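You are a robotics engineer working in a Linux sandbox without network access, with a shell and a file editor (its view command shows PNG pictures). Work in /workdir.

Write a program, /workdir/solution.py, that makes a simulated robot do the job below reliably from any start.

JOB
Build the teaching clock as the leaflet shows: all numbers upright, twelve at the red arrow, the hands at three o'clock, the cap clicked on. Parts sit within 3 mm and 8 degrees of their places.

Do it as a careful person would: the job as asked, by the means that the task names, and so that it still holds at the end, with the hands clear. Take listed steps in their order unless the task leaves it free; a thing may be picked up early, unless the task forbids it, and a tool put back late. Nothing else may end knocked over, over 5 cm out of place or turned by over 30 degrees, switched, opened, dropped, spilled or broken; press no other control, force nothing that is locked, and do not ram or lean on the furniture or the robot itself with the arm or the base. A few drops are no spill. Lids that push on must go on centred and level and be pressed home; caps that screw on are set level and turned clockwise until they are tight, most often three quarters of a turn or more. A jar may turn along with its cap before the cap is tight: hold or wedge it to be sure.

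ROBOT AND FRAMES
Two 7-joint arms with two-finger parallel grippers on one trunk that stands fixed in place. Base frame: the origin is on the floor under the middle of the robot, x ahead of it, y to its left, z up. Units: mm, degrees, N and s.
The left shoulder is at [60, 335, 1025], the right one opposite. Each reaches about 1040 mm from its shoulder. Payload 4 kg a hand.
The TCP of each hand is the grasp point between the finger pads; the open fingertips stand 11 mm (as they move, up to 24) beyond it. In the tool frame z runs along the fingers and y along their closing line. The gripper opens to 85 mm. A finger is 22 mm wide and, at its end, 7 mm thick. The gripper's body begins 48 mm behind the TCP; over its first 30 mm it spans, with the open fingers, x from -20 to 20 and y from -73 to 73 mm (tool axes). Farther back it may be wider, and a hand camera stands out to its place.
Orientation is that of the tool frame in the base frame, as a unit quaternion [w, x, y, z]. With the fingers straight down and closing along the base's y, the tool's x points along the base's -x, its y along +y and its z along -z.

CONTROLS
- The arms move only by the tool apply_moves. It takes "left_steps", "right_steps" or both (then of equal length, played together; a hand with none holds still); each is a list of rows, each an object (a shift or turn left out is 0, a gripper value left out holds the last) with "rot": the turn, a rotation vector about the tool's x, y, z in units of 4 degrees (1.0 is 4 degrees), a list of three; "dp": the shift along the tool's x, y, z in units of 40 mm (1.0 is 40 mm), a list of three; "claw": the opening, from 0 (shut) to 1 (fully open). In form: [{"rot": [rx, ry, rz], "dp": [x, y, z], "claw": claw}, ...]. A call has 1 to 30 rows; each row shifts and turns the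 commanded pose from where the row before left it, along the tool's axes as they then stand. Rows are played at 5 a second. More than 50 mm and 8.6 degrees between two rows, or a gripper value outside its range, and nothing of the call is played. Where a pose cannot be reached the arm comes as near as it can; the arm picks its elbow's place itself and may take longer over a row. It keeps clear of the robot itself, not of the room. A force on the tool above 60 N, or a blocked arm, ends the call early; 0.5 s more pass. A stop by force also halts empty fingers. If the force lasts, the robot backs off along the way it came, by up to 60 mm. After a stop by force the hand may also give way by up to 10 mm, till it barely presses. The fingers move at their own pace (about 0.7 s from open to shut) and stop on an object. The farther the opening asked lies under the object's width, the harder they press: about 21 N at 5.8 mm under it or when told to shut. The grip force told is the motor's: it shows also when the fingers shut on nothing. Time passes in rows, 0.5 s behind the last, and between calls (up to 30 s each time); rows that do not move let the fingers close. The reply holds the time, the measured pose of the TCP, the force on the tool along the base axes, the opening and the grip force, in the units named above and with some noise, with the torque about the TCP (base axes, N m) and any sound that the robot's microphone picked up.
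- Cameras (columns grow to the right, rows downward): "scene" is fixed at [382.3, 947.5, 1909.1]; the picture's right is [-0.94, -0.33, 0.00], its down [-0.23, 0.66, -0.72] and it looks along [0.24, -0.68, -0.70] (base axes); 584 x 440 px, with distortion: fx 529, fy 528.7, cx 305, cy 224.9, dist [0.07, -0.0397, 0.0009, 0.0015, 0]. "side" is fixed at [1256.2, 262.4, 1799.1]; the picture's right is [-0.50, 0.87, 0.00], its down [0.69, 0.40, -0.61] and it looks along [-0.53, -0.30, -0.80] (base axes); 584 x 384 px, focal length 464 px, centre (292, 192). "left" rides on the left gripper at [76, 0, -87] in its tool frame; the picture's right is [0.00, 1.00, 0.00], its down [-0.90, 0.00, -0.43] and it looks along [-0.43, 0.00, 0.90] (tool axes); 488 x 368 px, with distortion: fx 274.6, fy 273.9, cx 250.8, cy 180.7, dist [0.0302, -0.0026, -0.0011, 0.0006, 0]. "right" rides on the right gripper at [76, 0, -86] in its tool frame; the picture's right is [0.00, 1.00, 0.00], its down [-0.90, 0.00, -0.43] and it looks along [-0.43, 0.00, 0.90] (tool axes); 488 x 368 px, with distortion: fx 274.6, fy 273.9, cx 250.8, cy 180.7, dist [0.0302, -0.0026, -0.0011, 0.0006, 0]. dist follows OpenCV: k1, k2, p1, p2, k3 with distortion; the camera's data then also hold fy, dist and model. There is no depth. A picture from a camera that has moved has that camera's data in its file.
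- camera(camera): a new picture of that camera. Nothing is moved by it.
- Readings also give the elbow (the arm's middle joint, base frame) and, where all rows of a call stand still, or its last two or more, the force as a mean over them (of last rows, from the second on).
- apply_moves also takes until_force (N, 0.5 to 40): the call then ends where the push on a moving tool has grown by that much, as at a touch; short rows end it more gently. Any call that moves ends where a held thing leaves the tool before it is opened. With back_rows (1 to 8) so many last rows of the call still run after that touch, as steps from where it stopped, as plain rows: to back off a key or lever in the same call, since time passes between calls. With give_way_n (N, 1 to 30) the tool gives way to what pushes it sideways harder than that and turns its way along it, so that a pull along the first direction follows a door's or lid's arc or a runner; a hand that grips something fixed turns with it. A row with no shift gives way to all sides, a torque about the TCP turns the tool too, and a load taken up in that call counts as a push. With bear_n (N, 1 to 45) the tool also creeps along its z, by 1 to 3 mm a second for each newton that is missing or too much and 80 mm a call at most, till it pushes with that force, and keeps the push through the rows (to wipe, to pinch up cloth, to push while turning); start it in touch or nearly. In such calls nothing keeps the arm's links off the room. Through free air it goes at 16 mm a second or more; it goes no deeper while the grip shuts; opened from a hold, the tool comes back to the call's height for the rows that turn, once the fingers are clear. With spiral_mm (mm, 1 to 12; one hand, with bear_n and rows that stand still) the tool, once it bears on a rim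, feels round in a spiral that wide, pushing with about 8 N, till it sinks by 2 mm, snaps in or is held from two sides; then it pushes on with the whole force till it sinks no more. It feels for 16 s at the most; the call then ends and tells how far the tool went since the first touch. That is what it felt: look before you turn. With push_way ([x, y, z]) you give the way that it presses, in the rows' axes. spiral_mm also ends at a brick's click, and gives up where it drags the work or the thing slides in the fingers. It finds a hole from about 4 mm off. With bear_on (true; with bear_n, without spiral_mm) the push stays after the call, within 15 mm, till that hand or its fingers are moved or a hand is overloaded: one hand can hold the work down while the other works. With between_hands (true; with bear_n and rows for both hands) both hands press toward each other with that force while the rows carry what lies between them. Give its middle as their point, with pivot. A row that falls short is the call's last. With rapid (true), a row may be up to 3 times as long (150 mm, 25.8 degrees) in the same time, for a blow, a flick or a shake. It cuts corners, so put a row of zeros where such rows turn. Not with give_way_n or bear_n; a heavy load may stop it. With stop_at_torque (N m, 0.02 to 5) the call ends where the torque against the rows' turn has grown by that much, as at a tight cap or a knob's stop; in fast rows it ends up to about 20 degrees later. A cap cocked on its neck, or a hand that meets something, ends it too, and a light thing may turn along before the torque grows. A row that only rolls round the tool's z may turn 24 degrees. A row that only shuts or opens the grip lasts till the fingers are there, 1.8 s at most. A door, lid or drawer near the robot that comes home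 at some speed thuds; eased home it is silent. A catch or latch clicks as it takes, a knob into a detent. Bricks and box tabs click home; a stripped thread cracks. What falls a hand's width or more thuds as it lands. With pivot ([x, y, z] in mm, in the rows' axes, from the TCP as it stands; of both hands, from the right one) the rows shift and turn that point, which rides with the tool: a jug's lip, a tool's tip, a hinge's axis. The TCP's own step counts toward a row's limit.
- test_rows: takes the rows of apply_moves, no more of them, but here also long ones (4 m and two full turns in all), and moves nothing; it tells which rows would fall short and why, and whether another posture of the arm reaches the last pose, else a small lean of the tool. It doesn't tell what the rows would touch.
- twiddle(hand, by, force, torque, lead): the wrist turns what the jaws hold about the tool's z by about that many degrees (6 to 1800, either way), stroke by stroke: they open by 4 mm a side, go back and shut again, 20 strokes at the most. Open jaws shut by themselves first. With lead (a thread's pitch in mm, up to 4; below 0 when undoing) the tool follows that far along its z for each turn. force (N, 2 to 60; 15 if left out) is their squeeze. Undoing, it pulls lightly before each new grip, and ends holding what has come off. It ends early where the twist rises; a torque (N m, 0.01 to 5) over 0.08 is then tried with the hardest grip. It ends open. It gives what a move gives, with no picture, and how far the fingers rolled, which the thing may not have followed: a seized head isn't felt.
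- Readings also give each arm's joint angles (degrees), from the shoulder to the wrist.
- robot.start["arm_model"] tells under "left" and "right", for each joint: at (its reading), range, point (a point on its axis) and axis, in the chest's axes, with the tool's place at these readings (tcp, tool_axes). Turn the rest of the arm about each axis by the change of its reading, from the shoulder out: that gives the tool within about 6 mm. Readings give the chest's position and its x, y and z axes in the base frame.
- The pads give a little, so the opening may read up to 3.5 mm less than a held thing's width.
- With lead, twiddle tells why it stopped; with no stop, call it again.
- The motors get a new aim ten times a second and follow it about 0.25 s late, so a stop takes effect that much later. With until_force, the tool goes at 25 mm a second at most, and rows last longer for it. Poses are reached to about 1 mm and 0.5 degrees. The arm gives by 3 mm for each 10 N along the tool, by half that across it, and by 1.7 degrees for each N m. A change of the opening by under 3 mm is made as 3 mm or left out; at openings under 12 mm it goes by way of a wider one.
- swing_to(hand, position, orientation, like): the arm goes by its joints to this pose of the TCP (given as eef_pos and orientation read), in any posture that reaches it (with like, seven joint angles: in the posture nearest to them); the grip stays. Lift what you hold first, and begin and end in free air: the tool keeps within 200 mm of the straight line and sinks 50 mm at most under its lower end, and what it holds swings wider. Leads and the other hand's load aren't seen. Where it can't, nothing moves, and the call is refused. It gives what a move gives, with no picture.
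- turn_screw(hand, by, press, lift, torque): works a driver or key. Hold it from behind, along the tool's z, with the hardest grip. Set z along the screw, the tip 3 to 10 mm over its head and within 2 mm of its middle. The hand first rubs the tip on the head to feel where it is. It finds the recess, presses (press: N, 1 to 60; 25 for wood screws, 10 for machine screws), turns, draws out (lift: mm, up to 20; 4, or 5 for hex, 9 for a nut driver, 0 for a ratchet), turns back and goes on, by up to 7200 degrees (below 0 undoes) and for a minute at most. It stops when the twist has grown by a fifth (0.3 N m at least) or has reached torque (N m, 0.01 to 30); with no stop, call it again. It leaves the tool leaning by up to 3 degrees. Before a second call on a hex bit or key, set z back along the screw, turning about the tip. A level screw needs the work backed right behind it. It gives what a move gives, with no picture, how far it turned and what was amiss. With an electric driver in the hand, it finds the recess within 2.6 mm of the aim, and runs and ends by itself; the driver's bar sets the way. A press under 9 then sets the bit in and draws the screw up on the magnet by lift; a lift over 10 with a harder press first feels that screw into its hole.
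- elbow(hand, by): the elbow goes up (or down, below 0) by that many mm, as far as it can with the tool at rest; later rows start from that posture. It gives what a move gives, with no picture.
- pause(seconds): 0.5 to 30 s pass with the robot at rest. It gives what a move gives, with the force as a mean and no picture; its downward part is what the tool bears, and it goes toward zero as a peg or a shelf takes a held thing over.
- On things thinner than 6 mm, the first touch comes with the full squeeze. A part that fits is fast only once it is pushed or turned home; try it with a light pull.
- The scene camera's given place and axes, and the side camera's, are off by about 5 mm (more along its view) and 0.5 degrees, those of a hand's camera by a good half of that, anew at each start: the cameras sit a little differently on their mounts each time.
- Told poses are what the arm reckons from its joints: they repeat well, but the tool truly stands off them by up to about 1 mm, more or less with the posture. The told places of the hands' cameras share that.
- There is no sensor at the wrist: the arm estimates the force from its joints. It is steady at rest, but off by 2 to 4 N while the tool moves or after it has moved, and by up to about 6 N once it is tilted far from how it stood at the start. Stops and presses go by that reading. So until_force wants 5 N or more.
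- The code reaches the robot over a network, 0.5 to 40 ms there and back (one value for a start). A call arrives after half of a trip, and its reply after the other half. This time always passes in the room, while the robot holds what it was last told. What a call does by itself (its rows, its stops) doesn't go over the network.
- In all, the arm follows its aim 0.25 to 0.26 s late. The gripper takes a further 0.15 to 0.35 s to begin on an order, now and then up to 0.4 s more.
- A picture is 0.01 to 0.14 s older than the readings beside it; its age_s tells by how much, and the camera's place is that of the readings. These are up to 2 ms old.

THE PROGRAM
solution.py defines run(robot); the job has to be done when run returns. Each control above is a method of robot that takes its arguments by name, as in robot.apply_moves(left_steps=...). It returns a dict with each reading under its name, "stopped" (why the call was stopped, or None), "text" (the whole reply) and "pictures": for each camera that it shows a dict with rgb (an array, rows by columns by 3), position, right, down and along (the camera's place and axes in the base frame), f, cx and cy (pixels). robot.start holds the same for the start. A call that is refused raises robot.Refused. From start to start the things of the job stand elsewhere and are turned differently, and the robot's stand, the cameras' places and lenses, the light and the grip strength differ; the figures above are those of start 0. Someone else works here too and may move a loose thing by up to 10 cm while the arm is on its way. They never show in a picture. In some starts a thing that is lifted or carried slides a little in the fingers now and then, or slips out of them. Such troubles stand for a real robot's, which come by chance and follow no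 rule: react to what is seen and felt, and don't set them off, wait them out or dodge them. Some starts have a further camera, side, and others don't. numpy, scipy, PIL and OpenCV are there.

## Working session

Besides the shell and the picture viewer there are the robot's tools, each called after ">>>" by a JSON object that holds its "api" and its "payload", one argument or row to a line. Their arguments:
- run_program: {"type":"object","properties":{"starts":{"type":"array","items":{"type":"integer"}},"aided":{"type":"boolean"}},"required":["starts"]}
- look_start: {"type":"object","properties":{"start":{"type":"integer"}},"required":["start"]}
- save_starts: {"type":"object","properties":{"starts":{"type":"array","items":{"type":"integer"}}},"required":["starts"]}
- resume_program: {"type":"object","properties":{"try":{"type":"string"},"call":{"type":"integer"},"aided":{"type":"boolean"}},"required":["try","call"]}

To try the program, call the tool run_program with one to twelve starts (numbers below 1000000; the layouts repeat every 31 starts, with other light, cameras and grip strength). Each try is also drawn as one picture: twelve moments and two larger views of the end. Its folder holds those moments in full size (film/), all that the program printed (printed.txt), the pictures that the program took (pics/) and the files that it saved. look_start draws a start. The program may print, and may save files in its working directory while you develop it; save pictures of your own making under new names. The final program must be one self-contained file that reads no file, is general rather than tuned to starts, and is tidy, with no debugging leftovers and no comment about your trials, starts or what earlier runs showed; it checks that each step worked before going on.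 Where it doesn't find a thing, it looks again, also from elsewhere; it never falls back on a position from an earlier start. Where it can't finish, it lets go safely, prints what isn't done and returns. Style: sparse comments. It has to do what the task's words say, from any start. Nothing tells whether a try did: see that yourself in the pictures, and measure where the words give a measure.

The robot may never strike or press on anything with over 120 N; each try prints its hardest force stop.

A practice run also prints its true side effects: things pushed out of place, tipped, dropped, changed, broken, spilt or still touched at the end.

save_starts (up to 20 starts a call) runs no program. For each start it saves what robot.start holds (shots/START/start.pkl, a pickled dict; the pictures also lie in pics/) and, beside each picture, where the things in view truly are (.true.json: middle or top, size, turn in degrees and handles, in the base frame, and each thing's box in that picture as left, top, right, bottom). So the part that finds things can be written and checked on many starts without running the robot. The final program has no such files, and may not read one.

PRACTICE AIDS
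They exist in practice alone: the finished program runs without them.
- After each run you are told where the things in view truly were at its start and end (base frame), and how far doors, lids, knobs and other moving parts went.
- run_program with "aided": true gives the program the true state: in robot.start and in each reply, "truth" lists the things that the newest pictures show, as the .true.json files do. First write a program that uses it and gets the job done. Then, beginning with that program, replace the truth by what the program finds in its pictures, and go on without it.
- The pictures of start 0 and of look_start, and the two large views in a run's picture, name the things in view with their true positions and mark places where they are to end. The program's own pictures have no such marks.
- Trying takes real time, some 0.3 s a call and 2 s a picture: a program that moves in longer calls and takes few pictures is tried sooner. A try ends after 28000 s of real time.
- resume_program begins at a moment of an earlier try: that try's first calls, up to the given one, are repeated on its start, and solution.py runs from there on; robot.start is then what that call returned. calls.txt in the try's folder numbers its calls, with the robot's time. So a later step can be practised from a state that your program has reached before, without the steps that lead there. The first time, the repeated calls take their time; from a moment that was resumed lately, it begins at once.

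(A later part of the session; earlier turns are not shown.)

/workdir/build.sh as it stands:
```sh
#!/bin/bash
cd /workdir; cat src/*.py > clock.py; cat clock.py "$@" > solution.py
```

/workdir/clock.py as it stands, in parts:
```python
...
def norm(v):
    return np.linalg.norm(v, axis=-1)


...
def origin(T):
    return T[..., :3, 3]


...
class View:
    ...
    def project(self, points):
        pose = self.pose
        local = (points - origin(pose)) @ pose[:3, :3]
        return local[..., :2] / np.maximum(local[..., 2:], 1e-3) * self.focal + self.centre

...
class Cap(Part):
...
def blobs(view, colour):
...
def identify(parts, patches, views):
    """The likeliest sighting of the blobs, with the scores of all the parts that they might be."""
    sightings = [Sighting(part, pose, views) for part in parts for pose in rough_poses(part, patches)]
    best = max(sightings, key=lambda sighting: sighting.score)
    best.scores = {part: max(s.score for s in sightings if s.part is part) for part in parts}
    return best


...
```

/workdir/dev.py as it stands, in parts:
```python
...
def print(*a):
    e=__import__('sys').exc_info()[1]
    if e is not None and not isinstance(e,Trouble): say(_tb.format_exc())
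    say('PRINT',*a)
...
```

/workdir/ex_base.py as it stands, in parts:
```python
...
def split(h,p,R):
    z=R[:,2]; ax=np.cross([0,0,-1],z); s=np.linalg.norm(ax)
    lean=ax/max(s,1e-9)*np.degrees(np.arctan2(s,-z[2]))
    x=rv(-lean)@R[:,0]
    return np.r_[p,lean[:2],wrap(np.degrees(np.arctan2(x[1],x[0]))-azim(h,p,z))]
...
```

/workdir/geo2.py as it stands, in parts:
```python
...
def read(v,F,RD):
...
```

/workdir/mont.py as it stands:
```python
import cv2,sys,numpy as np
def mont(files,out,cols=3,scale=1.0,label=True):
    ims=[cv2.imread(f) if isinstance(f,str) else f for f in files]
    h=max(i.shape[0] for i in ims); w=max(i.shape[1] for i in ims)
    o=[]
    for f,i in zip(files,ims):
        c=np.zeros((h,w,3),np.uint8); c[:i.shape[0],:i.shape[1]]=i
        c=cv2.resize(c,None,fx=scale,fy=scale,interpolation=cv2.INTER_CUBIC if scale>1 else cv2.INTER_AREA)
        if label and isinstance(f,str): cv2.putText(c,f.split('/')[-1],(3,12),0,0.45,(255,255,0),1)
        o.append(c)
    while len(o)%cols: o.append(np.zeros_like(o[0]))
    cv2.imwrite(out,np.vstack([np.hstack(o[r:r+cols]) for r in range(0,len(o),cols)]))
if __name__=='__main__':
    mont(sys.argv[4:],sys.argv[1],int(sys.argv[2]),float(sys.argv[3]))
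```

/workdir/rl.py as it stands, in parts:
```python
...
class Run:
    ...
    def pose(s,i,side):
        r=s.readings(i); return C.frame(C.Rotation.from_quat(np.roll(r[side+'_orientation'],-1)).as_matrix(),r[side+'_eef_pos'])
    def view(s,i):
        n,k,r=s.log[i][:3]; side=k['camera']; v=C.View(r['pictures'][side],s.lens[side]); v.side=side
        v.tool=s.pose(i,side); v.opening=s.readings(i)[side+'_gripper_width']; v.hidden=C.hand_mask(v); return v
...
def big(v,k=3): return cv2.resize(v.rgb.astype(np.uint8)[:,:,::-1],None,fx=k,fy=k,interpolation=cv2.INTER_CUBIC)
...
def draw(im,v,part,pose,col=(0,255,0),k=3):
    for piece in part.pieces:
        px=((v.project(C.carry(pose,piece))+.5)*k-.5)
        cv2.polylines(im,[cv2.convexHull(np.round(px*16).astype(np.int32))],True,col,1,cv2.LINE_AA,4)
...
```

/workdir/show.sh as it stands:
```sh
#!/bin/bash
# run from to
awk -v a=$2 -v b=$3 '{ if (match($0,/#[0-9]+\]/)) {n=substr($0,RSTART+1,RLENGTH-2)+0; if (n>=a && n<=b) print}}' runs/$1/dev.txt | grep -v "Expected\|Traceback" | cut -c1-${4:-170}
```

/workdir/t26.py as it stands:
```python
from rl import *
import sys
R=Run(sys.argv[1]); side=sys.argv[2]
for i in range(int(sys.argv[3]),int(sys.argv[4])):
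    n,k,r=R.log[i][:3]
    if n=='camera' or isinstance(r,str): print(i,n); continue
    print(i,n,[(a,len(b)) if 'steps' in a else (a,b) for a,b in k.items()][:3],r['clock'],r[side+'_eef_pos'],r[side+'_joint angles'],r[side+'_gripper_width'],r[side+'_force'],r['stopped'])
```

```bash
cd /workdir && grep -h "inspect cap" runs/01[356]*/dev.txt | awk '{printf "%s ", $5} END {print ""}' | tr ' ' '\n' | sort | uniq -c | awk '{printf "%s×%s ", $2,$1}'; echo; grep "inspect cap 0.[4-8]" runs/01[356]*/dev.txt | grep -v "cap 0.8[5-9]" | cut -c6-130
```

```text
×1 0.56×1 0.58×1 0.64×1 0.65×1 0.68×3 0.69×9 0.70×5 0.71×3 0.72×14 0.73×3 0.74×4 0.75×1 0.76×3 0.77×5 0.78×6 0.79×5 0.80×3 0.81×6 0.82×6 0.83×9 0.84×5 0.85×8 0.86×1 0.87×3 0.88×8 0.89×15 0.90×12 0.91×12 0.92×10 0.93×9 0.94×9 0.95×20 0.96×20 0.97×14 0.98×13 0.99×3 1.00×4 1.01×2 1.02×2 1.03×3 
015_start29/dev.txt:[1305 #1032] inspect cap 0.83 0.83 False 1 [640.5  68.2 882.8] tilt 30 ('black', array([642.5,  67.2, 881
015_start29/dev.txt:[1316 #1042] inspect cap 0.80 0.80 False 1 [640.4  68.3 882.7] tilt 31 ('black', array([642.6,  67.7, 881
015_start29/dev.txt:[1369 #1091] inspect cap 0.81 0.81 False 1 [640.4  68.1 882.4] tilt 34 ('black', array([642.3,  67.9, 881
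015_start29/dev.txt:[1518 #1194] inspect cap 0.83 1.03 True 0 [643.1  33.1 879.3] tilt 90 ('black', array([641.3,  33.8, 882.
015_start29/dev.txt:[1527 #1204] inspect cap 0.84 0.84 False 1 [641.6  31.2 881.7] tilt 26 ('black', array([643. ,  33.1, 880
015_start29/dev.txt:[1539 #1214] inspect cap 0.83 0.83 False 1 [641.6  30.9 881. ] tilt 26 ('black', array([643. ,  32.7, 880
015_start29/dev.txt:[1544 #1219] inspect cap 0.84 0.84 False 1 [642.   31.4 881. ] tilt 24 ('black', array([641.6,  30.9, 881
015_start29/dev.txt:[1555 #1229] inspect cap 0.84 0.84 False 1 [641.8  31.2 881.5] tilt 24 ('black', array([641.6,  31. , 881
015_start29/dev.txt:[1566 #1239] inspect cap 0.84 0.84 False 1 [641.8  31.3 881.5] tilt 24 ('black', array([641.8,  31.2, 881
015_start8/dev.txt:[1079 #778] inspect cap 0.82 0.82 False 1 [599.9 136.6 881.7] tilt 36 ('black', array([598.2, 137.4, 880.9
015_start8/dev.txt:[1083 #783] inspect cap 0.77 0.77 False 1 [600.  136.3 881.7] tilt 36 ('black', array([599.9, 136.6, 881.7
015_start8/dev.txt:[1097 #798] inspect cap 0.83 0.83 False 1 [600.  136.8 881.9] tilt 36 ('black', array([598.3, 137. , 880.9
015_start8/dev.txt:[1102 #803] inspect cap 0.78 0.78 False 1 [600.  136.8 881.8] tilt 36 ('black', array([600. , 136.8, 881.9
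015_start8/dev.txt:[1107 #808] inspect cap 0.72 0.80 False 1 [599.2 137.9 880.4] tilt 90 ('black', array([600. , 136.8, 881.8
015_start8/dev.txt:[1116 #818] inspect cap 0.80 0.80 False 1 [600.  136.7 882.1] tilt 36 ('black', array([598.3, 137.1, 880.6
015_start8/dev.txt:[1121 #823] inspect cap 0.78 0.78 False 1 [600.  136.8 881.8] tilt 36 ('black', array([600. , 136.7, 882.1
015_start8/dev.txt:[1170 #861] inspect cap 0.81 0.81 False 1 [598.9 136.3 881.9] tilt 26 ('black', array([596.9, 137.4, 881.1
015_start8/dev.txt:[1185 #876] inspect cap 0.77 0.77 False 1 [598.8 136.8 881.8] tilt 37 ('black', array([597.2, 137. , 881. 
015_start8/dev.txt:[1190 #881] inspect cap 0.79 0.79 False 1 [598.8 136.5 881.5] tilt 36 ('black', array([598.8, 136.8, 881.8
015_start8/dev.txt:[1195 #886] inspect cap 0.79 0.79 False 1 [598.6 136.8 881.5] tilt 36 ('black', array([598.8, 136.5, 881.5
015_start8/dev.txt:[1199 #891] inspect cap 0.77 0.77 False 1 [599.1 136.2 881.7] tilt 36 ('black', array([598.6, 136.8, 881.5
015_start8/dev.txt:[1213 #906] inspect cap 0.79 0.79 False 1 [598.7 137.  881.4] tilt 37 ('black', array([597.2, 137.1, 880.8
015_start9/dev.txt:[599 #451] inspect cap 0.80 0.80 False 1 [583.3  32.3 882. ] tilt 0 ('black', array([584.4,  31.1, 880.5])
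015_start9/dev.txt:[719 #546] inspect cap 0.78 0.78 False 1 [611.9   4.4 881.5] tilt 27 ('black', array([607.7,   6.2, 880.5]
015_start9/dev.txt:[738 #558] inspect cap 0.72 0.72 False 1 [611.2   4.2 881.6] tilt 35 ('black', array([610. ,   3.7, 880.5]
015_start9/dev.txt:[761 #573] inspect cap 0.64 0.64 False 1 [611.4   4.5 882. ] tilt 34 ('black', array([611.2,   4.2, 881.6]
015_start9/dev.txt:[767 #578] inspect cap 0.78 0.78 False 1 [612.    5.4 881.7] tilt 39 ('black', array([611.4,   4.5, 882. ]
015_start9/dev.txt:[772 #583] inspect cap 0.82 0.82 False 1 [611.8   5.6 882.1] tilt 23 ('black', array([612. ,   5.4, 881.7]
015_start9/dev.txt:[778 #588] inspect cap 0.82 0.82 False 1 [612.2   5.7 882. ] tilt 27 ('black', array([611.8,   5.6, 882.1]
015_start9/dev.txt:[783 #593] inspect cap 0.81 0.81 False 1 [611.9   5.2 881.9] tilt 23 ('black', array([612.2,   5.7, 882. ]
015_start9/dev.txt:[789 #598] inspect cap 0.83 0.83 False 1 [612.3   5.7 882. ] tilt 27 ('black', array([611.9,   5.2, 881.9]
015_start9/dev.txt:[794 #603] inspect cap 0.82 0.82 False 1 [611.9   5.7 882.4] tilt 24 ('black', array([612.3,   5.7, 882. ]
015_start9/dev.txt:[800 #608] inspect cap 0.82 0.82 False 1 [612.1   5.5 881.9] tilt 27 ('black', array([611.9,   5.7, 882.4]
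015_start9/dev.txt:[811 #617] inspect cap 0.81 0.81 False 1 [612.1   5.4 881.8] tilt 24 ('black', array([612.1,   5.5, 881.9]
015_start9/dev.txt:[850 #648] inspect cap 0.72 0.72 False 1 [591.6  31.5 881.8] tilt 26 ('black', array([590.3,  30.7, 880.1]
015_start9/dev.txt:[856 #653] inspect cap 0.72 0.72 False 1 [591.3  31.7 881.7] tilt 26 ('black', array([591.6,  31.5, 881.8]
015_start9/dev.txt:[862 #658] inspect cap 0.72 0.72 False 1 [591.6  31.2 882.5] tilt 25 ('black', array([591.3,  31.7, 881.7]
015_start9/dev.txt:[867 #663] inspect cap 0.69 0.69 False 1 [591.4  31.5 881.8] tilt 27 ('black', array([591.6,  31.2, 882.5]
015_start9/dev.txt:[873 #668] inspect cap 0.72 0.72 False 1 [591.2  31.5 882. ] tilt 25 ('black', array([591.4,  31.5, 881.8]
015_start9/dev.txt:[878 #673] inspect cap 0.69 0.69 False 1 [591.6  31.5 881.9] tilt 28 ('black', array([591.2,  31.5, 882. ]
015_start9/dev.txt:[884 #678] inspect cap 0.72 0.72 False 1 [591.8  31.4 882.3] tilt 30 ('black', array([591.6,  31.5, 881.9]
015_start9/dev.txt:[890 #683] inspect cap 0.70 0.70 False 1 [591.2  31.7 882.1] tilt 25 ('black', array([591.8,  31.4, 882.3]
015_start9/dev.txt:[895 #688] inspect cap 0.72 0.72 False 1 [591.5  31.4 882.2] tilt 26 ('black', array([591.2,  31.7, 882.1]
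015_start9/dev.txt:[900 #693] inspect cap 0.71 0.71 False 1 [591.8  31.4 881.6] tilt 30 ('black', array([591.5,  31.4, 882.2]
016_start36/dev.txt:[1147 #821] inspect cap 0.70 0.70 False 1 [603.8 155.8 881.2] tilt 36 ('black', array([602.9, 155.5, 878.
016_start36/dev.txt:[1402 #1007] inspect cap 0.69 0.69 False 1 [603.2 157.6 881.1] tilt 36 ('black', array([602.3, 157. , 880
016_start36/dev.txt:[1748 #1261] inspect cap 0.69 0.69 False 1 [605.1 153.8 881.6] tilt 36 ('black', array([604.2, 152.9, 879
016_start36/dev.txt:[1813 #1307] inspect cap 0.77 0.77 False 1 [579.5 124.  881.1] tilt 15 ('black', array([580.4, 125.2, 880
016_start39/dev.txt:[1198 #823] inspect cap 0.81 1.04 True 0 [595.8 134.3 880. ] tilt 90 ('black', array([594.6, 135.1, 880. 
016_start39/dev.txt:[1258 #867] inspect cap 0.68 0.68 False 1 [599.7 135.9 881.2] tilt 27 ('black', array([597.8, 134.9, 879.
016_start39/dev.txt:[1433 #996] inspect cap 0.70 0.70 False 1 [600.3 131.9 881.6] tilt 45 ('black', array([598.5, 134.1, 880.
016_start39/dev.txt:[1627 #1138] inspect cap 0.69 0.69 False 1 [600.2 137.6 881.8] tilt 21 ('black', array([596.4, 135.8, 878
016_start39/dev.txt:[1648 #1151] inspect cap 0.58 0.60 False 1 [599.6 137.6 882. ] tilt 34 ('black', array([600.2, 137.6, 881
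016_start39/dev.txt:[1701 #1183] inspect cap 0.70 0.70 False 1 [600.2 135.5 881.8] tilt 24 ('black', array([598. , 135.1, 880
016_start39/dev.txt:[1752 #1215] inspect cap 0.68 0.68 False 1 [599.4 135.6 882. ] tilt 26 ('black', array([596.7, 135.4, 879
016_start39/dev.txt:[1768 #1224] inspect cap 0.68 0.68 False 1 [599.3 135.6 881.6] tilt 24 ('black', array([599.4, 135.6, 882
016_start39/dev.txt:[1991 #1392] inspect cap 0.69 0.69 False 1 [598.2 137.1 881.8] tilt 28 ('black', array([596.3, 136.7, 879
016_start39/dev.txt:[2068 #1446] inspect cap 0.69 0.69 False 1 [601.  132.6 881.9] tilt 24 ('black', array([597.8, 132.8, 880
016_start39/dev.txt:[2209 #1548] inspect cap 0.69 0.69 False 1 [600.4 131.3 881.5] tilt 42 ('black', array([599.2, 133.2, 880
016_start40/dev.txt:[742 #562] inspect cap 0.69 0.69 False 1 [636.1 -11.1 881.7] tilt 27 ('black', array([634.8,  -9.9, 880.6
016_start40/dev.txt:[775 #576] inspect cap 0.56 0.61 False 2 [782.3 176.5 858.6] tilt 72 ('black', array([781.3, 176.5, 858.1
016_start40/dev.txt:[994 #728] inspect cap 0.72 0.72 False 1 [636.8 -10.8 881.7] tilt 30 ('black', array([635.1, -10.1, 879.8
016_start40/dev.txt:[1025 #746] inspect cap 0.65 0.65 False 1 [636.7 -10.9 881.5] tilt 33 ('black', array([636.8, -10.8, 881.
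016_start40/dev.txt:[1118 #812] inspect cap 0.76 0.76 False 1 [637.2 -10.7 881.8] tilt 30 ('black', array([634.8, -10.8, 879.
016_start40/dev.txt:[1241 #899] inspect cap 0.74 0.74 False 1 [637.3 -11.1 881. ] tilt 31 ('black', array([636.4, -11.3, 880.
016_start40/dev.txt:[1284 #927] inspect cap 0.74 0.74 False 1 [637.6 -10.9 881.5] tilt 31 ('black', array([635.4, -11. , 879.
016_start40/dev.txt:[1402 #1007] inspect cap 0.76 0.76 False 1 [638.  -12.2 881.9] tilt 32 ('black', array([635.1, -11.7, 880
016_start40/dev.txt:[1444 #1035] inspect cap 0.72 0.72 False 1 [636.7 -10.8 881.4] tilt 31 ('black', array([635.1, -11.5, 879
016_start40/dev.txt:[1599 #1147] inspect cap 0.74 0.74 False 1 [637.  -12.6 882. ] tilt 33 ('black', array([635.1, -12.8, 879
016_start47/dev.txt:[681 #507] inspect cap 0.77 0.77 False 1 [ 698.3 -194.   866. ] tilt 0 ('black', array([ 698.1, -195.5,  
016_start60/dev.txt:[1796 #1192] inspect cap 0.75 0.96 True 0 [642.1  33.  882.2] tilt 90 ('black', array([642.5,  34.5, 880.
016_start60/dev.txt:[1821 #1212] inspect cap 0.72 0.72 False 1 [667.9  96.4 882.8] tilt 28 ('black', array([666.8,  95.1, 884
016_start60/dev.txt:[1838 #1221] inspect cap 0.83 0.86 False 1 [666.6  96.4 881.4] tilt 90 ('black', array([667.9,  96.4, 882
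016_start60/dev.txt:[1864 #1242] inspect cap 0.74 0.74 False 1 [669.   95.2 882.9] tilt 29 ('black', array([667. ,  94. , 880
016_start60/dev.txt:[1894 #1263] inspect cap 0.83 0.83 False 1 [642.4  31.2 883.5] tilt 25 ('black', array([643.2,  33.8, 883
016_start60/dev.txt:[1910 #1276] inspect cap 0.79 0.79 False 1 [646.7  28.8 882.9] tilt 0 ('black', array([642.4,  31.2, 883.
016_start60/dev.txt:[1978 #1339] inspect cap 0.70 0.74 False 1 [716.   -8.9 879.6] tilt 90 ('black', array([717.2,  -6.1, 877
016_start60/dev.txt:[2049 #1385] inspect cap 0.78 0.80 False 1 [666.9  95.  881. ] tilt 90 ('black', array([666.6,  95.6, 880
016_start60/dev.txt:[2073 #1403] inspect cap 0.73 0.73 False 1 [668.9  96.6 881.8] tilt 30 ('black', array([666.8,  96.2, 880
016_start60/dev.txt:[2096 #1416] inspect cap 0.79 0.80 False 1 [666.7  96.5 881.8] tilt 90 ('black', array([668.9,  96.6, 881
016_start60/dev.txt:[2129 #1439] inspect cap 0.82 0.85 False 1 [667.3  95.3 881.8] tilt 90 ('black', array([666.5,  95.9, 880
016_start60/dev.txt:[2158 #1461] inspect cap 0.72 0.72 False 1 [667.3  98.1 882.9] tilt 30 ('black', array([666.2,  97.4, 880
016_start60/dev.txt:[2175 #1470] inspect cap 0.72 0.72 False 1 [665.9  98.  881. ] tilt 90 ('black', array([667.3,  98.1, 882
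016_start60/dev.txt:[2210 #1496] inspect cap 0.72 0.73 False 1 [666.4  96.1 882. ] tilt 90 ('black', array([665.8,  96.3, 880
016_start60/dev.txt:[2238 #1518] inspect cap 0.73 0.73 False 1 [666.6  96.6 882.7] tilt 29 ('black', array([665.3,  96.2, 880
016_start60/dev.txt:[2319 #1581] inspect cap 0.73 0.73 False 1 [666.6  96.8 882.9] tilt 30 ('black', array([665. ,  95.8, 880
016_start60/dev.txt:[2358 #1611] inspect cap 0.83 0.83 False 1 [639.3  32.1 884. ] tilt 24 ('black', array([641.8,  35.4, 884
016_start60/dev.txt:[2422 #1657] inspect cap 0.84 0.87 False 1 [669.   93.4 882.3] tilt 90 ('black', array([668.2,  93.8, 880
016_start60/dev.txt:[2464 #1688] inspect cap 0.71 0.71 False 1 [667.   93.7 881.2] tilt 90 ('black', array([667. ,  93.1, 880
016_start60/dev.txt:[2560 #1750] inspect cap 0.71 0.71 False 1 [669.6  96.6 882.4] tilt 26 ('black', array([666.6,  95.3, 881
016_start60/dev.txt:[2602 #1782] inspect cap 0.76 0.76 False 1 [644.2  64.  882.3] tilt 22 ('black', array([645.4,  66.7, 881
016_start60/dev.txt:[2628 #1802] inspect cap 0.81 0.81 False 1 [640.3  66.8 883.8] tilt 32 ('black', array([643.4,  66.3, 884
016_start60/dev.txt:[2689 #1842] inspect cap 0.83 0.85 False 1 [642.9  33.7 883. ] tilt 33 ('black', array([644.2,  35.4, 883
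016_start60/dev.txt:[2758 #1895] inspect cap 0.78 0.78 False 1 [639.1  68.4 881.9] tilt 29 ('black', array([642. ,  70.8, 880
```

```bash
cd /workdir && cat > t35.py <<'E'
from rl import *
import mont,sys
cap=C.Cap()
ims=[]
for run,end,spot in (('016_start36',821,[602.9,155.5,880]),('016_start40',562,[634.8,-9.9,880.6]),('016_start60',1263,[643.2,33.8,882]),('015_start29',1032,[642.5,67.2,881])):
    R=Run(run); idx=[i for i in R.cams if i<end][-2:]; views=[R.view(i) for i in idx]; spot=np.array(spot)
    patches=[min(C.blobs(v,'black'),key=lambda b:C.norm(np.cross(b.ray,spot-v.eye))) for v in views]
    t=C.identify([cap],patches,views)
    print(run,idx,t.fit,C.origin(t.pose),t.pose[:3,2])
    for v,b in zip(views,patches):
        k=6; im=big(v,k); p=(v.project(t.middle)*k).astype(int); raw=im[p[1]-140:p[1]+140,p[0]-140:p[0]+140].copy()
        draw(im,v,cap,t.pose,k=k); cv2.polylines(im,[((b.hull+.5)*k).astype(np.int32)],True,(0,0,255),1)
        ims+= [raw,im[p[1]-140:p[1]+140,p[0]-140:p[0]+140]]
mont.mont(ims,'tmp/a.png',4,1)
E
./build.sh; python3 t35.py
```

```text
016_start36 [818, 820] 0.6954849767823522 [603.84 155.83 881.2 ] [-0.09  0.58  0.81]
016_start40 [559, 561] 0.9752558533037369 [635.41 -10.24 879.37] [-0.84 -0.55  0.  ]
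016_start60 [1260, 1262] 0.8274754392832433 [642.38  31.21 883.48] [-0.24 -0.36  0.9 ]
015_start29 [1029, 1031] 0.8284829029892689 [640.49  68.22 882.82] [-0.49 -0.03  0.87]
```

View /workdir/tmp/a.png

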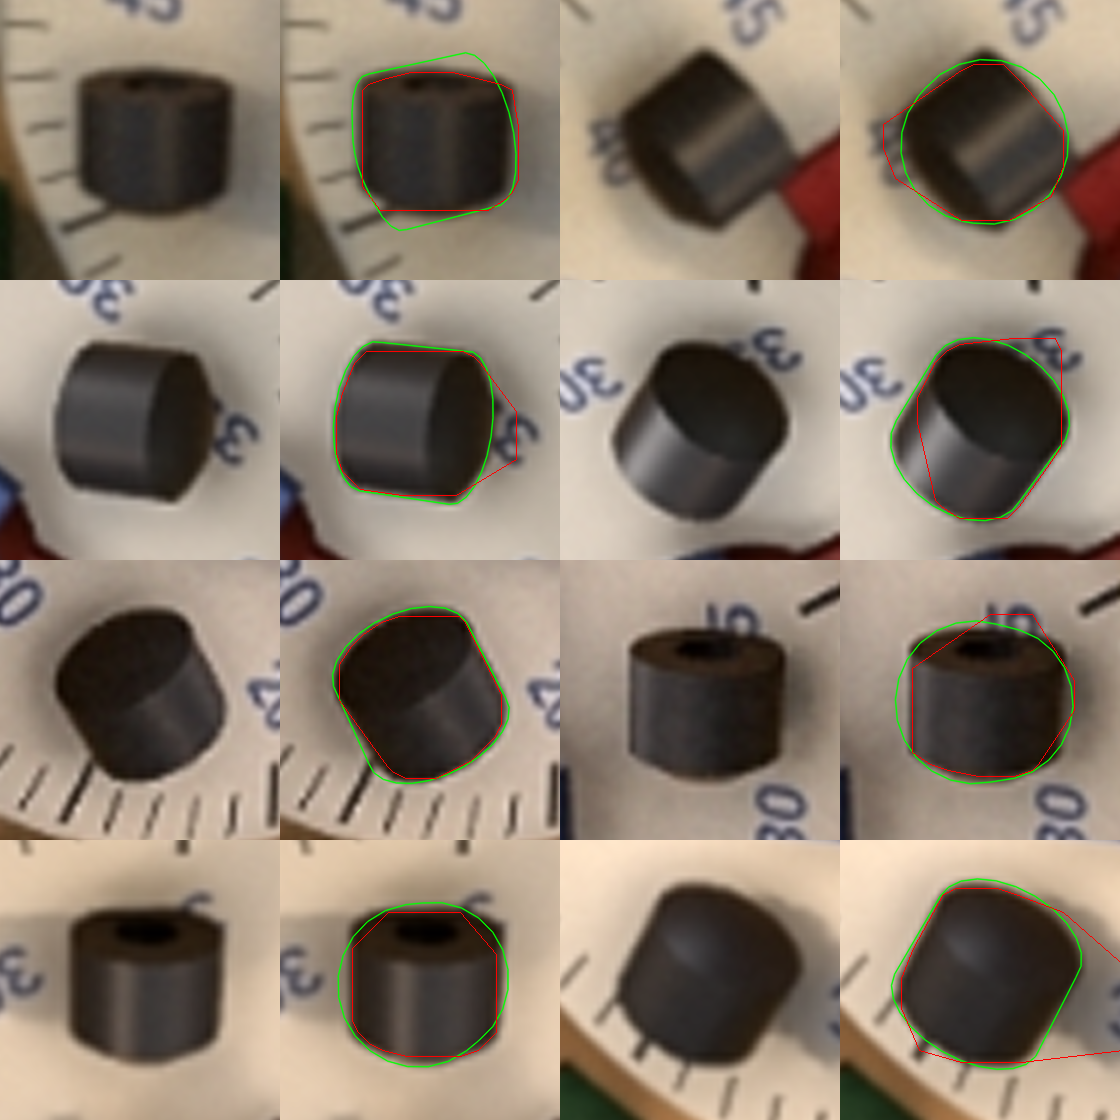

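```bash
cd /workdir && python3 t26.py 016_start60 left 404 411 | cut -c1-260; cat > t36.py <<'E'
from rl import *
import mont,sys
R=Run('016_start60'); ims=[]
for i in [i for i in R.cams if 179<i<189]+[403]:
    v=R.view(i); im=big(v,1)
    m=v.masks['yellow'].astype(np.uint8); cs=cv2.findContours(m,cv2.RETR_EXTERNAL,cv2.CHAIN_APPROX_NONE)[0]; cv2.drawContours(im,cs,-1,(255,0,255),1)
    print(i,[(b.spot.round(),round(b.area)) for b in C.blobs(v,'yellow')]); ims.append(im)
mont.mont(ims,'tmp/a.png',3,1)
E
python3 t36.py
```

```text
404 apply_moves [('left_steps', 1)] 601.2 [830.1, 195.8, 915.6] [11.6, 51.6, 3.9, 57.4, -4.1, 41.3, 1.8] 37.3 [-0.8, -0.2, -0.7] None
405 apply_moves [('left_steps', 1)] 601.9 [830.8, 196.7, 915.6] [11.0, 51.4, 3.2, 57.9, -4.3, 40.4, 2.7] 37.3 [-0.3, -0.8, -0.7] None
406 apply_moves [('left_steps', 1)] 602.7 [829.6, 196.3, 916.8] [11.4, 51.4, 3.7, 57.7, -4.2, 40.9, 2.0] 37.3 [-0.1, -0.9, -0.6] None
407 apply_moves [('left_steps', 1)] 603.4 [829.6, 196.4, 916.8] [11.4, 51.4, 3.7, 57.7, -4.2, 40.9, 2.0] 37.3 [0.0, -0.8, -0.8] None
408 apply_moves [('left_steps', 1)] 604.1 [830.4, 195.6, 915.3] [11.5, 51.6, 3.7, 57.5, -4.2, 41.0, 2.0] 37.3 [0.1, -0.6, -1.0] None
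409 apply_moves [('left_steps', 8), ('until_force', 8)] 606.5 [831.1, 195.7, 892.2] [11.2, 52.9, 3.4, 59.4, -4.2, 37.5, 2.4] 37.3 [0.8, -0.9, -1.2] stopped in row 8 (left hand): the force on the tool changed by as much as was asked; the commanded pose now lies
410 apply_moves [('left_steps', 2)] 607.4 [830.9, 195.6, 944.0] [11.5, 50.4, 3.9, 54.4, -3.8, 45.4, 1.8] 37.3 [-1.0, -0.5, -1.0] None
180 [(array([695., 189., 870.]), 959)]
182 [(array([783., 265., 870.]), 1184), (array([692., 189., 870.]), 796)]
184 [(array([691., 193., 870.]), 958), (array([785., 262., 870.]), 1203)]
186 [(array([784., 267., 870.]), 1124), (array([691., 191., 870.]), 733)]
188 [(array([688., 190., 870.]), 740)]
403 [(array([841., 194., 870.]), 797)]
```

View /workdir/tmp/a.png

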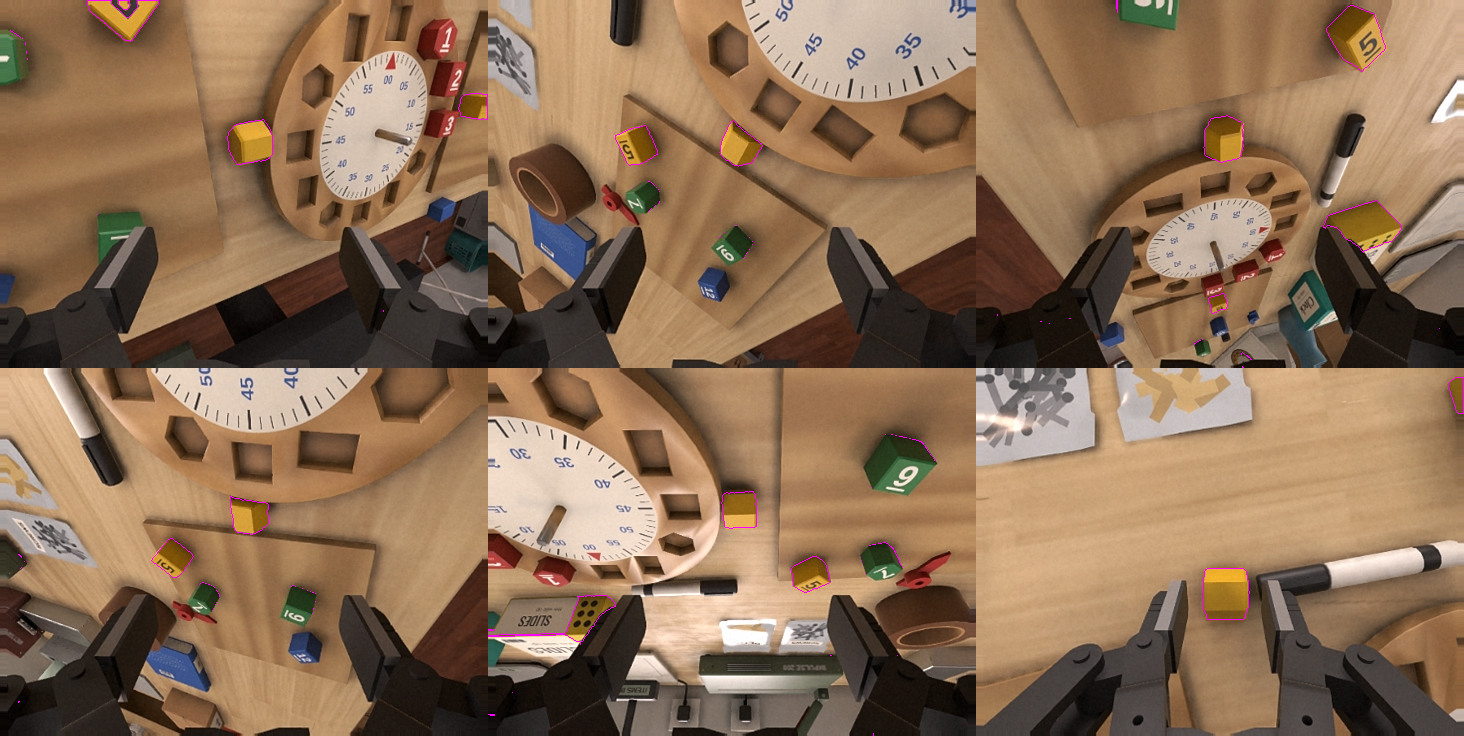

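```bash
cd /workdir && cat > slips.py <<'E'
from rl import *
import re,glob,sys
for f in sorted(glob.glob(f'runs/{sys.argv[1]}*/dev.txt')):
    run=f.split('/')[1]; L=open(f).read().split('\n')
    if not any('left the tool' in l for l in L): continue
    R=Run(run)
    for j,l in enumerate(L):
        if 'stop:' in l and 'left the tool' in l:
            i=int(re.search(r'#(\d+)',l)[1])-1; n,k,r=R.log[i][:3]; side='left' if 'left_steps' in k else 'right'
            name=[re.search(r'PLAN (.*?) (left|right)',x)[1] for x in L[:j] if 'PLAN' in x][-1]
            nxt=[x for x in L[j:] if 'inspect '+name+' ' in x][:1]
            T=R.pose(i,side); tip=C.origin(T)+24*T[:3,2]; f0=C.origin(R.face)
            if nxt:
                m=re.search(r'\[\s*([-\d.]+)\s+([-\d.]+)\s+([-\d.]+)\s*\] tilt (\d+)',nxt[0]); p=np.array(m.groups()[:3],float)
                print(run[4:],i,name,'tip-face',(tip-f0).round(),'end',(p-f0).round(),'moved %.0f'%C.norm((p-tip)[:2]),'tilt',m[4])
            else: print(run[4:],i,name,'tip-face',(tip-f0).round(),'LOST')
E
python3 slips.py 016
```

```text
start33 468 block 12 tip-face [58. -1. 65.] end [91.  1. 10.] moved 33 tilt 26
start33 508 block 12 tip-face [  1. -53.  66.] end [-39. -48.  14.] moved 40 tilt 90
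start33 510 block 12 tip-face [  1. -53.  66.] end [-39. -48.  14.] moved 39 tilt 90
start39 79 block 2 tip-face [-16. 144.  56.] end [-59. 148. -11.] moved 42 tilt 90
start39 155 block 2 tip-face [-20.   1.  70.] end [-45. -41.  10.] moved 50 tilt 90
start39 264 block 3 tip-face [  1. -94.  45.] end [ -1. -44.  13.] moved 51 tilt 0
start39 533 block 9 tip-face [  1.  -5. 106.] end [ -3. -56.  13.] moved 52 tilt 90
start45 446 block 12 tip-face [83.  1. 58.] end [22.  7. 13.] moved 62 tilt 180
start60 367 block 4 tip-face [-5. 74. 53.] end [154. 141.  -7.] moved 173 tilt 90
start60 515 block 7 tip-face [ 27. 149.  60.] end [  6. 202.   3.] moved 57 tilt 90
start60 644 block 9 tip-face [-10.  47.  60.] end [-21.  22.  14.] moved 27 tilt 0
start60 692 block 10 tip-face [22. 59. 68.] end [-36.  51.  14.] moved 59 tilt 90
start60 1269 cap tip-face [-42. -25.  21.] end [-39. -25.  12.] moved 2 tilt 0
```

```bash
cd /workdir && ./show.sh 016_start60 694 1000 130 | grep -v "face\|near\|seated\|stock" | cut -d']' -f1,2,3 | head -64; echo;  ./show.sh 016_start42 150 260 130 | grep -v "face\|near\|seated\|stock" | cut -d']' -f1,2,3
```

```text
[1026 #694] PRINT The block 10 needs another try: stopped in row 5 (right hand): the held thing left the tool; the commanded pose 
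[1032 #699] inspect None ('blue', array([705.9, 112.6, 871.9]))
[1083 #732] inspect block 10 0.64 0.83 True 0 [649.8 103.9 885. ] tilt 90 ('blue', array([648.8, 107.1, 891.3
[1083 #732] PLAN block 10 left w26 tilt 90 lean 0->0 cost 11.2 tip [-2.  -6.5  0. ] rest
[1098 #734] hover 0.87 [-0.2 -0.7 -0.   0.  -0.   0.1]
[1107 #742] held 0.93 [-0.2  0.  -1.  -0.  -0.1  0.1] open 25.90
[1108 #744] held 0.93 [ 0.   0.  -0.1  0.   0.   0. ] open 25.90
[1117 #751] inspect block 10 0.73 0.89 True 0 [640.8  67.6 885.9] tilt 90 ('blue', array([641.2,  67.4, 885.9
[1117 #751] PLAN block 10 right w32 tilt 90 lean 50->40 cost 8.8 tip [-1.3 -2.2 -1.1] rest
[1134 #754] hover 0.73 [-0.1  1.1  0.  -0.  -0.   0. ]
[1148 #764] held 0.75 [-0.3 -0.2 -0.5 -0.  -0.2  0. ] open 32.40
[1153 #768] held 0.39 [ 3.2 -0.   3.7  0.1 11.8 -0.1] open 85.10
[1163 #773] PRINT The block 10 needs another try: it sits so in the fingers that they would touch the clock.
[1171 #778] inspect None ('blue', array([640.4,  73.2, 907.9]))
[1224 #812] inspect None ('blue', array([702.4, -17.3, 885.7]))
[1235 #818] inspect block 10 0.68 0.80 False 1 [703.1 -15.3 886.8] tilt 92 ('blue', array([701.5, -17.5, 888.8
[1235 #818] PLAN block 10 right w26 tilt 92 lean 20->30 cost 14.2 tip [-0. -7.  0.] rest
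[1248 #820] hover 0.82 [-0.1  1.5  0.  -0.  -0.  -0. ]
[1257 #826] held 0.93 [-0.   0.1 -0.  -0.2  0.   0.5] open 25.90
[1258 #828] held 0.95 [-0.  -0.1  0.  -0.2  0.   0.3] open 25.90
[1284 #842] inspect block 10 0.64 0.83 True 0 [727.4  70.2 886.4] tilt 90 ('blue', array([726.7,  68.4, 884.7
[1284 #842] PLAN block 10 left w32 tilt 90 lean 50->40 cost 6.9 tip [-1.3  2.2  6.9] FINAL
[1296 #844] hover 0.84 [ 0.3  1.6 -0.  -0.  -0.   0. ]
[1302 #848] PRINT The block 10 needs another try: the fingers did not get hold of it.
[1326 #860] inspect None ('blue', array([727.4,  70.2, 886.4]))
[1382 #893] inspect block 10 0.68 0.91 True 0 [722.7  56.  885.8] tilt 90 ('blue', array([722.5,  54.2, 884.8
[1382 #893] PLAN block 10 left w26 tilt 90 lean 10->10 cost 9.6 tip [-1.4  6.8  0. ] rest
[1395 #895] hover 0.90 [ 0.4  0.7  0.  -0.   0.   0.1]
[1403 #902] held 0.93 [ 0.1  0.  -0.4 -0.   0.   0.1] open 25.90
[1405 #904] held 0.94 [ 0.1  0.  -0.1 -0.   0.   0. ] open 25.90
[1416 #912] inspect block 10 0.81 1.03 True 0 [724.8  67.9 885.4] tilt 90 ('blue', array([725.8,  68.1, 886.2
[1416 #912] PLAN block 10 left w32 tilt 90 lean 50->40 cost 7.0 tip [-1.3  2.2  6.9] FINAL
[1428 #914] hover 0.71 [ 0.5  0.1  0.   0.  -0.   0. ]
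[1440 #924] held 0.70 [ 0.2  0.2  0.3  0.1 -0.  -0.4] open 31.70
[1442 #926] held 0.75 [-0.   0.  -0.   0.  -0.1 -0.3] open 31.70
[1444 #928] held 0.73 [-0.   0.   0.   0.   0.  -0.2] open 31.70
[1446 #930] held 0.80 [ 0.  -0.   0.  -0.  -0.1 -0.3] open 31.70
[1451 #936] insert block 10 [-0.9 -0.2  8.6  0.  -0.5 -0.2]
[1452 #937] bear [-1.1 -0.4  8.  -0.  -0.3 -0.2]
[1452 #938]   text: the left tool went since the first touch: [-1.5, 3.4, -2.2]
[1469 #938] spiral [-2.6  3.1  5.7 -0.  -0.3 -4. ]
[1472 #942] held 0.61 [-2.1  0.3 -0.9 -4.4 11.9  3.6] open 28.10
[1482 #947] PRINT The block 10 needs another try: it sits so in the fingers that they would touch the clock.
[1488 #952] inspect block 10 0.79 1.00 True 0 [717.1  69.6 885.7] tilt 90 ('blue', array([724.5,  69.8, 887.7
[1488 #952] PLAN block 10 left w32 tilt 90 lean 50->40 cost 6.9 tip [-1.3  2.2  6.9] FINAL
[1500 #954] hover 0.90 [ 0.6  1.  -0.  -0.  -0.   0.1]
[1512 #964] held 0.92 [ 0.   0.1 -0.  -0.1 -0.   0.1] open 32.40
[1514 #966] held 0.88 [ 0.   0.1  0.1 -0.  -0.1  0. ] open 32.40
[1519 #972] insert block 10 [ 0.1  0.1  1.4 -0.2 -0.3 -0.1]
[1521 #975] ===== block 11 (resume call 975)
[1532 #981] inspect block 11 0.71 0.92 True 0 [ 532.9 -150.4  860.4] tilt 90 ('blue', array([ 533. , -151.4,  861.1
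[1532 #981] PLAN block 11 left w32 tilt 90 lean 40->50 cost 7.2 tip [0. 0. 0.] rest
[1541 #983] hover 0.94 [ 0.9  0.1 -0.   0.  -0.   0.1]
[1554 #993] held 0.94 [-0.1 -0.  -0.1 -0.  -0.   0.1] open 32.00
[1555 #995] held 0.92 [-0.1 -0.  -0.1 -0.   0.   0.2] open 32.00
[1556 #997] held 0.95 [ 0.  -0.1  0.  -0.  -0.   0. ] open 32.00
[1559 #999] held 0.90 [ 0.   0.  -0.   0.   0.   0.1] open 32.00

[272 #156] inspect None ('red', array([711.4,  37.1, 887.1]))
[278 #160] inspect block 3 0.81 1.06 True 0 [ 617.6 -134.4  872.4] tilt 0 ('red', array([ 617.4, -134.5,  868.7
[328 #191] inspect block 2 0.69 0.85 True 0 [711.8  37.8 886.7] tilt 90 ('red', array([711.4,  39.7, 888.4
[328 #191] PLAN block 2 left w21 tilt 90 lean 50->40 cost 6.5 tip [ 0.  0. -2.] rest
[336 #193] hover 0.72 [-0.4 -0.8  0.   0.  -0.  -0.1]
[350 #203] held 0.89 [-0.5 -0.  -0.5  0.   0.   0.1] open 20.90
[356 #207] held 0.39 [-1.7  0.1 -3.6 -0.  -0.4  0.3] open 85.20
[366 #212] PRINT The block 2 needs another try: it sits so in the fingers that they would touch the clock.
[373 #217] inspect None ('red', array([711.9,  42.2, 903.4]))
[394 #228] inspect block 3 0.61 0.87 True 0 [ 618.2 -134.3  872.6] tilt 0 ('red', array([ 617.7, -134.9,  870. 
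[442 #257] inspect block 2 0.75 0.99 True 0 [625.  136.7 881.3] tilt 61 ('red', array([625.1, 137.3, 882.1
[442 #257] PLAN block 2 left w32 tilt 61 lean 18->50 cost 6.9 tip [3.1 0.  0.6] rest
[450 #259] hover 0.58 [-0.  -0.2 -0.  -0.   0.  -0. ]
[450 #259] hover2 0.64 [ 0.   0.3 -0.  -0.  -0.   0. ]
```

```bash
cd /workdir && cat > t37.py <<'E'
from rl import *
import mont,sys
ims=[]
for run,idx,col in (('016_start42',(202,153,155,214,216),'red'),('016_start60',(763,696,698,857,859),'blue'),('016_start60',(809,811),'blue')):
  R=Run(run)
  for i in idx:
    i=max(j for j in R.cams if j<=i)
    v=R.view(i); im=big(v,1)
    m=v.masks[col].astype(np.uint8); cs=cv2.findContours(m,cv2.RETR_EXTERNAL,cv2.CHAIN_APPROX_NONE)[0]; cv2.drawContours(im,cs,-1,(255,0,255),1)
    print(i,[(b.spot.round()[:2],round(b.area)) for b in C.blobs(v,col)]); cv2.putText(im,str(i),(5,20),0,0.7,(0,255,0),2); ims.append(im)
mont.mont(ims,'tmp/a.png',4,0.85)
E
python3 t37.py; ./show.sh 016_start42 120 157 150 | cut -d']' -f1,2,3
```

```text
202 []
153 [(array([699.,  52.]), 1201), (array([691., 359.]), 677), (array([748.,  12.]), 912)]
155 [(array([699.,  52.]), 1199), (array([691., 359.]), 681), (array([748.,  12.]), 911)]
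214 [(array([757.,   9.]), 903)]
216 [(array([ 617., -136.]), 1004), (array([751.,   4.]), 917)]
763 [(array([366., 416.]), 607)]
696 [(array([647., 109.]), 959)]
698 [(array([655.,  98.]), 919)]
857 [(array([732.,  51.]), 989)]
859 [(array([721.,  62.]), 1121)]
809 [(array([699.,  -3.]), 1095)]
811 [(array([631., 380.]), 1114), (array([698.,  -6.]), 1104)]
[196 #122] stock hour hand 0.87 [680. 385. 864.] | block 3 0.90 [ 617. -134.  869.
[217 #126] inspect block 2 0.95 0.95 False 2 [627.   77.2 884.3] tilt 180 ('red', array([627.6,  80.7, 886.6
[217 #126] PLAN block 2 right w21 tilt 180 lean 50->40 cost 10.4 tip [-0.   3.1  0.6] rest
[225 #128] hover 0.66 [ 0.2 -0.2  0.  -0.   0.   0. ]
[238 #138] held 1.00 [ 0.1  0.   0.1 -0.1 -0.1  0.1] open 20.90
[238 #138] face True [-0.7  0.7  0.1]
[240 #140] held 0.99 [ 0.1 -0.  -0.1 -0.   0.   0. ] open 20.90
[240 #140] near face [-0.1 -0.  -0.4  0.   0.   0. ]
[272 #156] inspect None ('red', array([711.4,  37.1, 887.1]))
```

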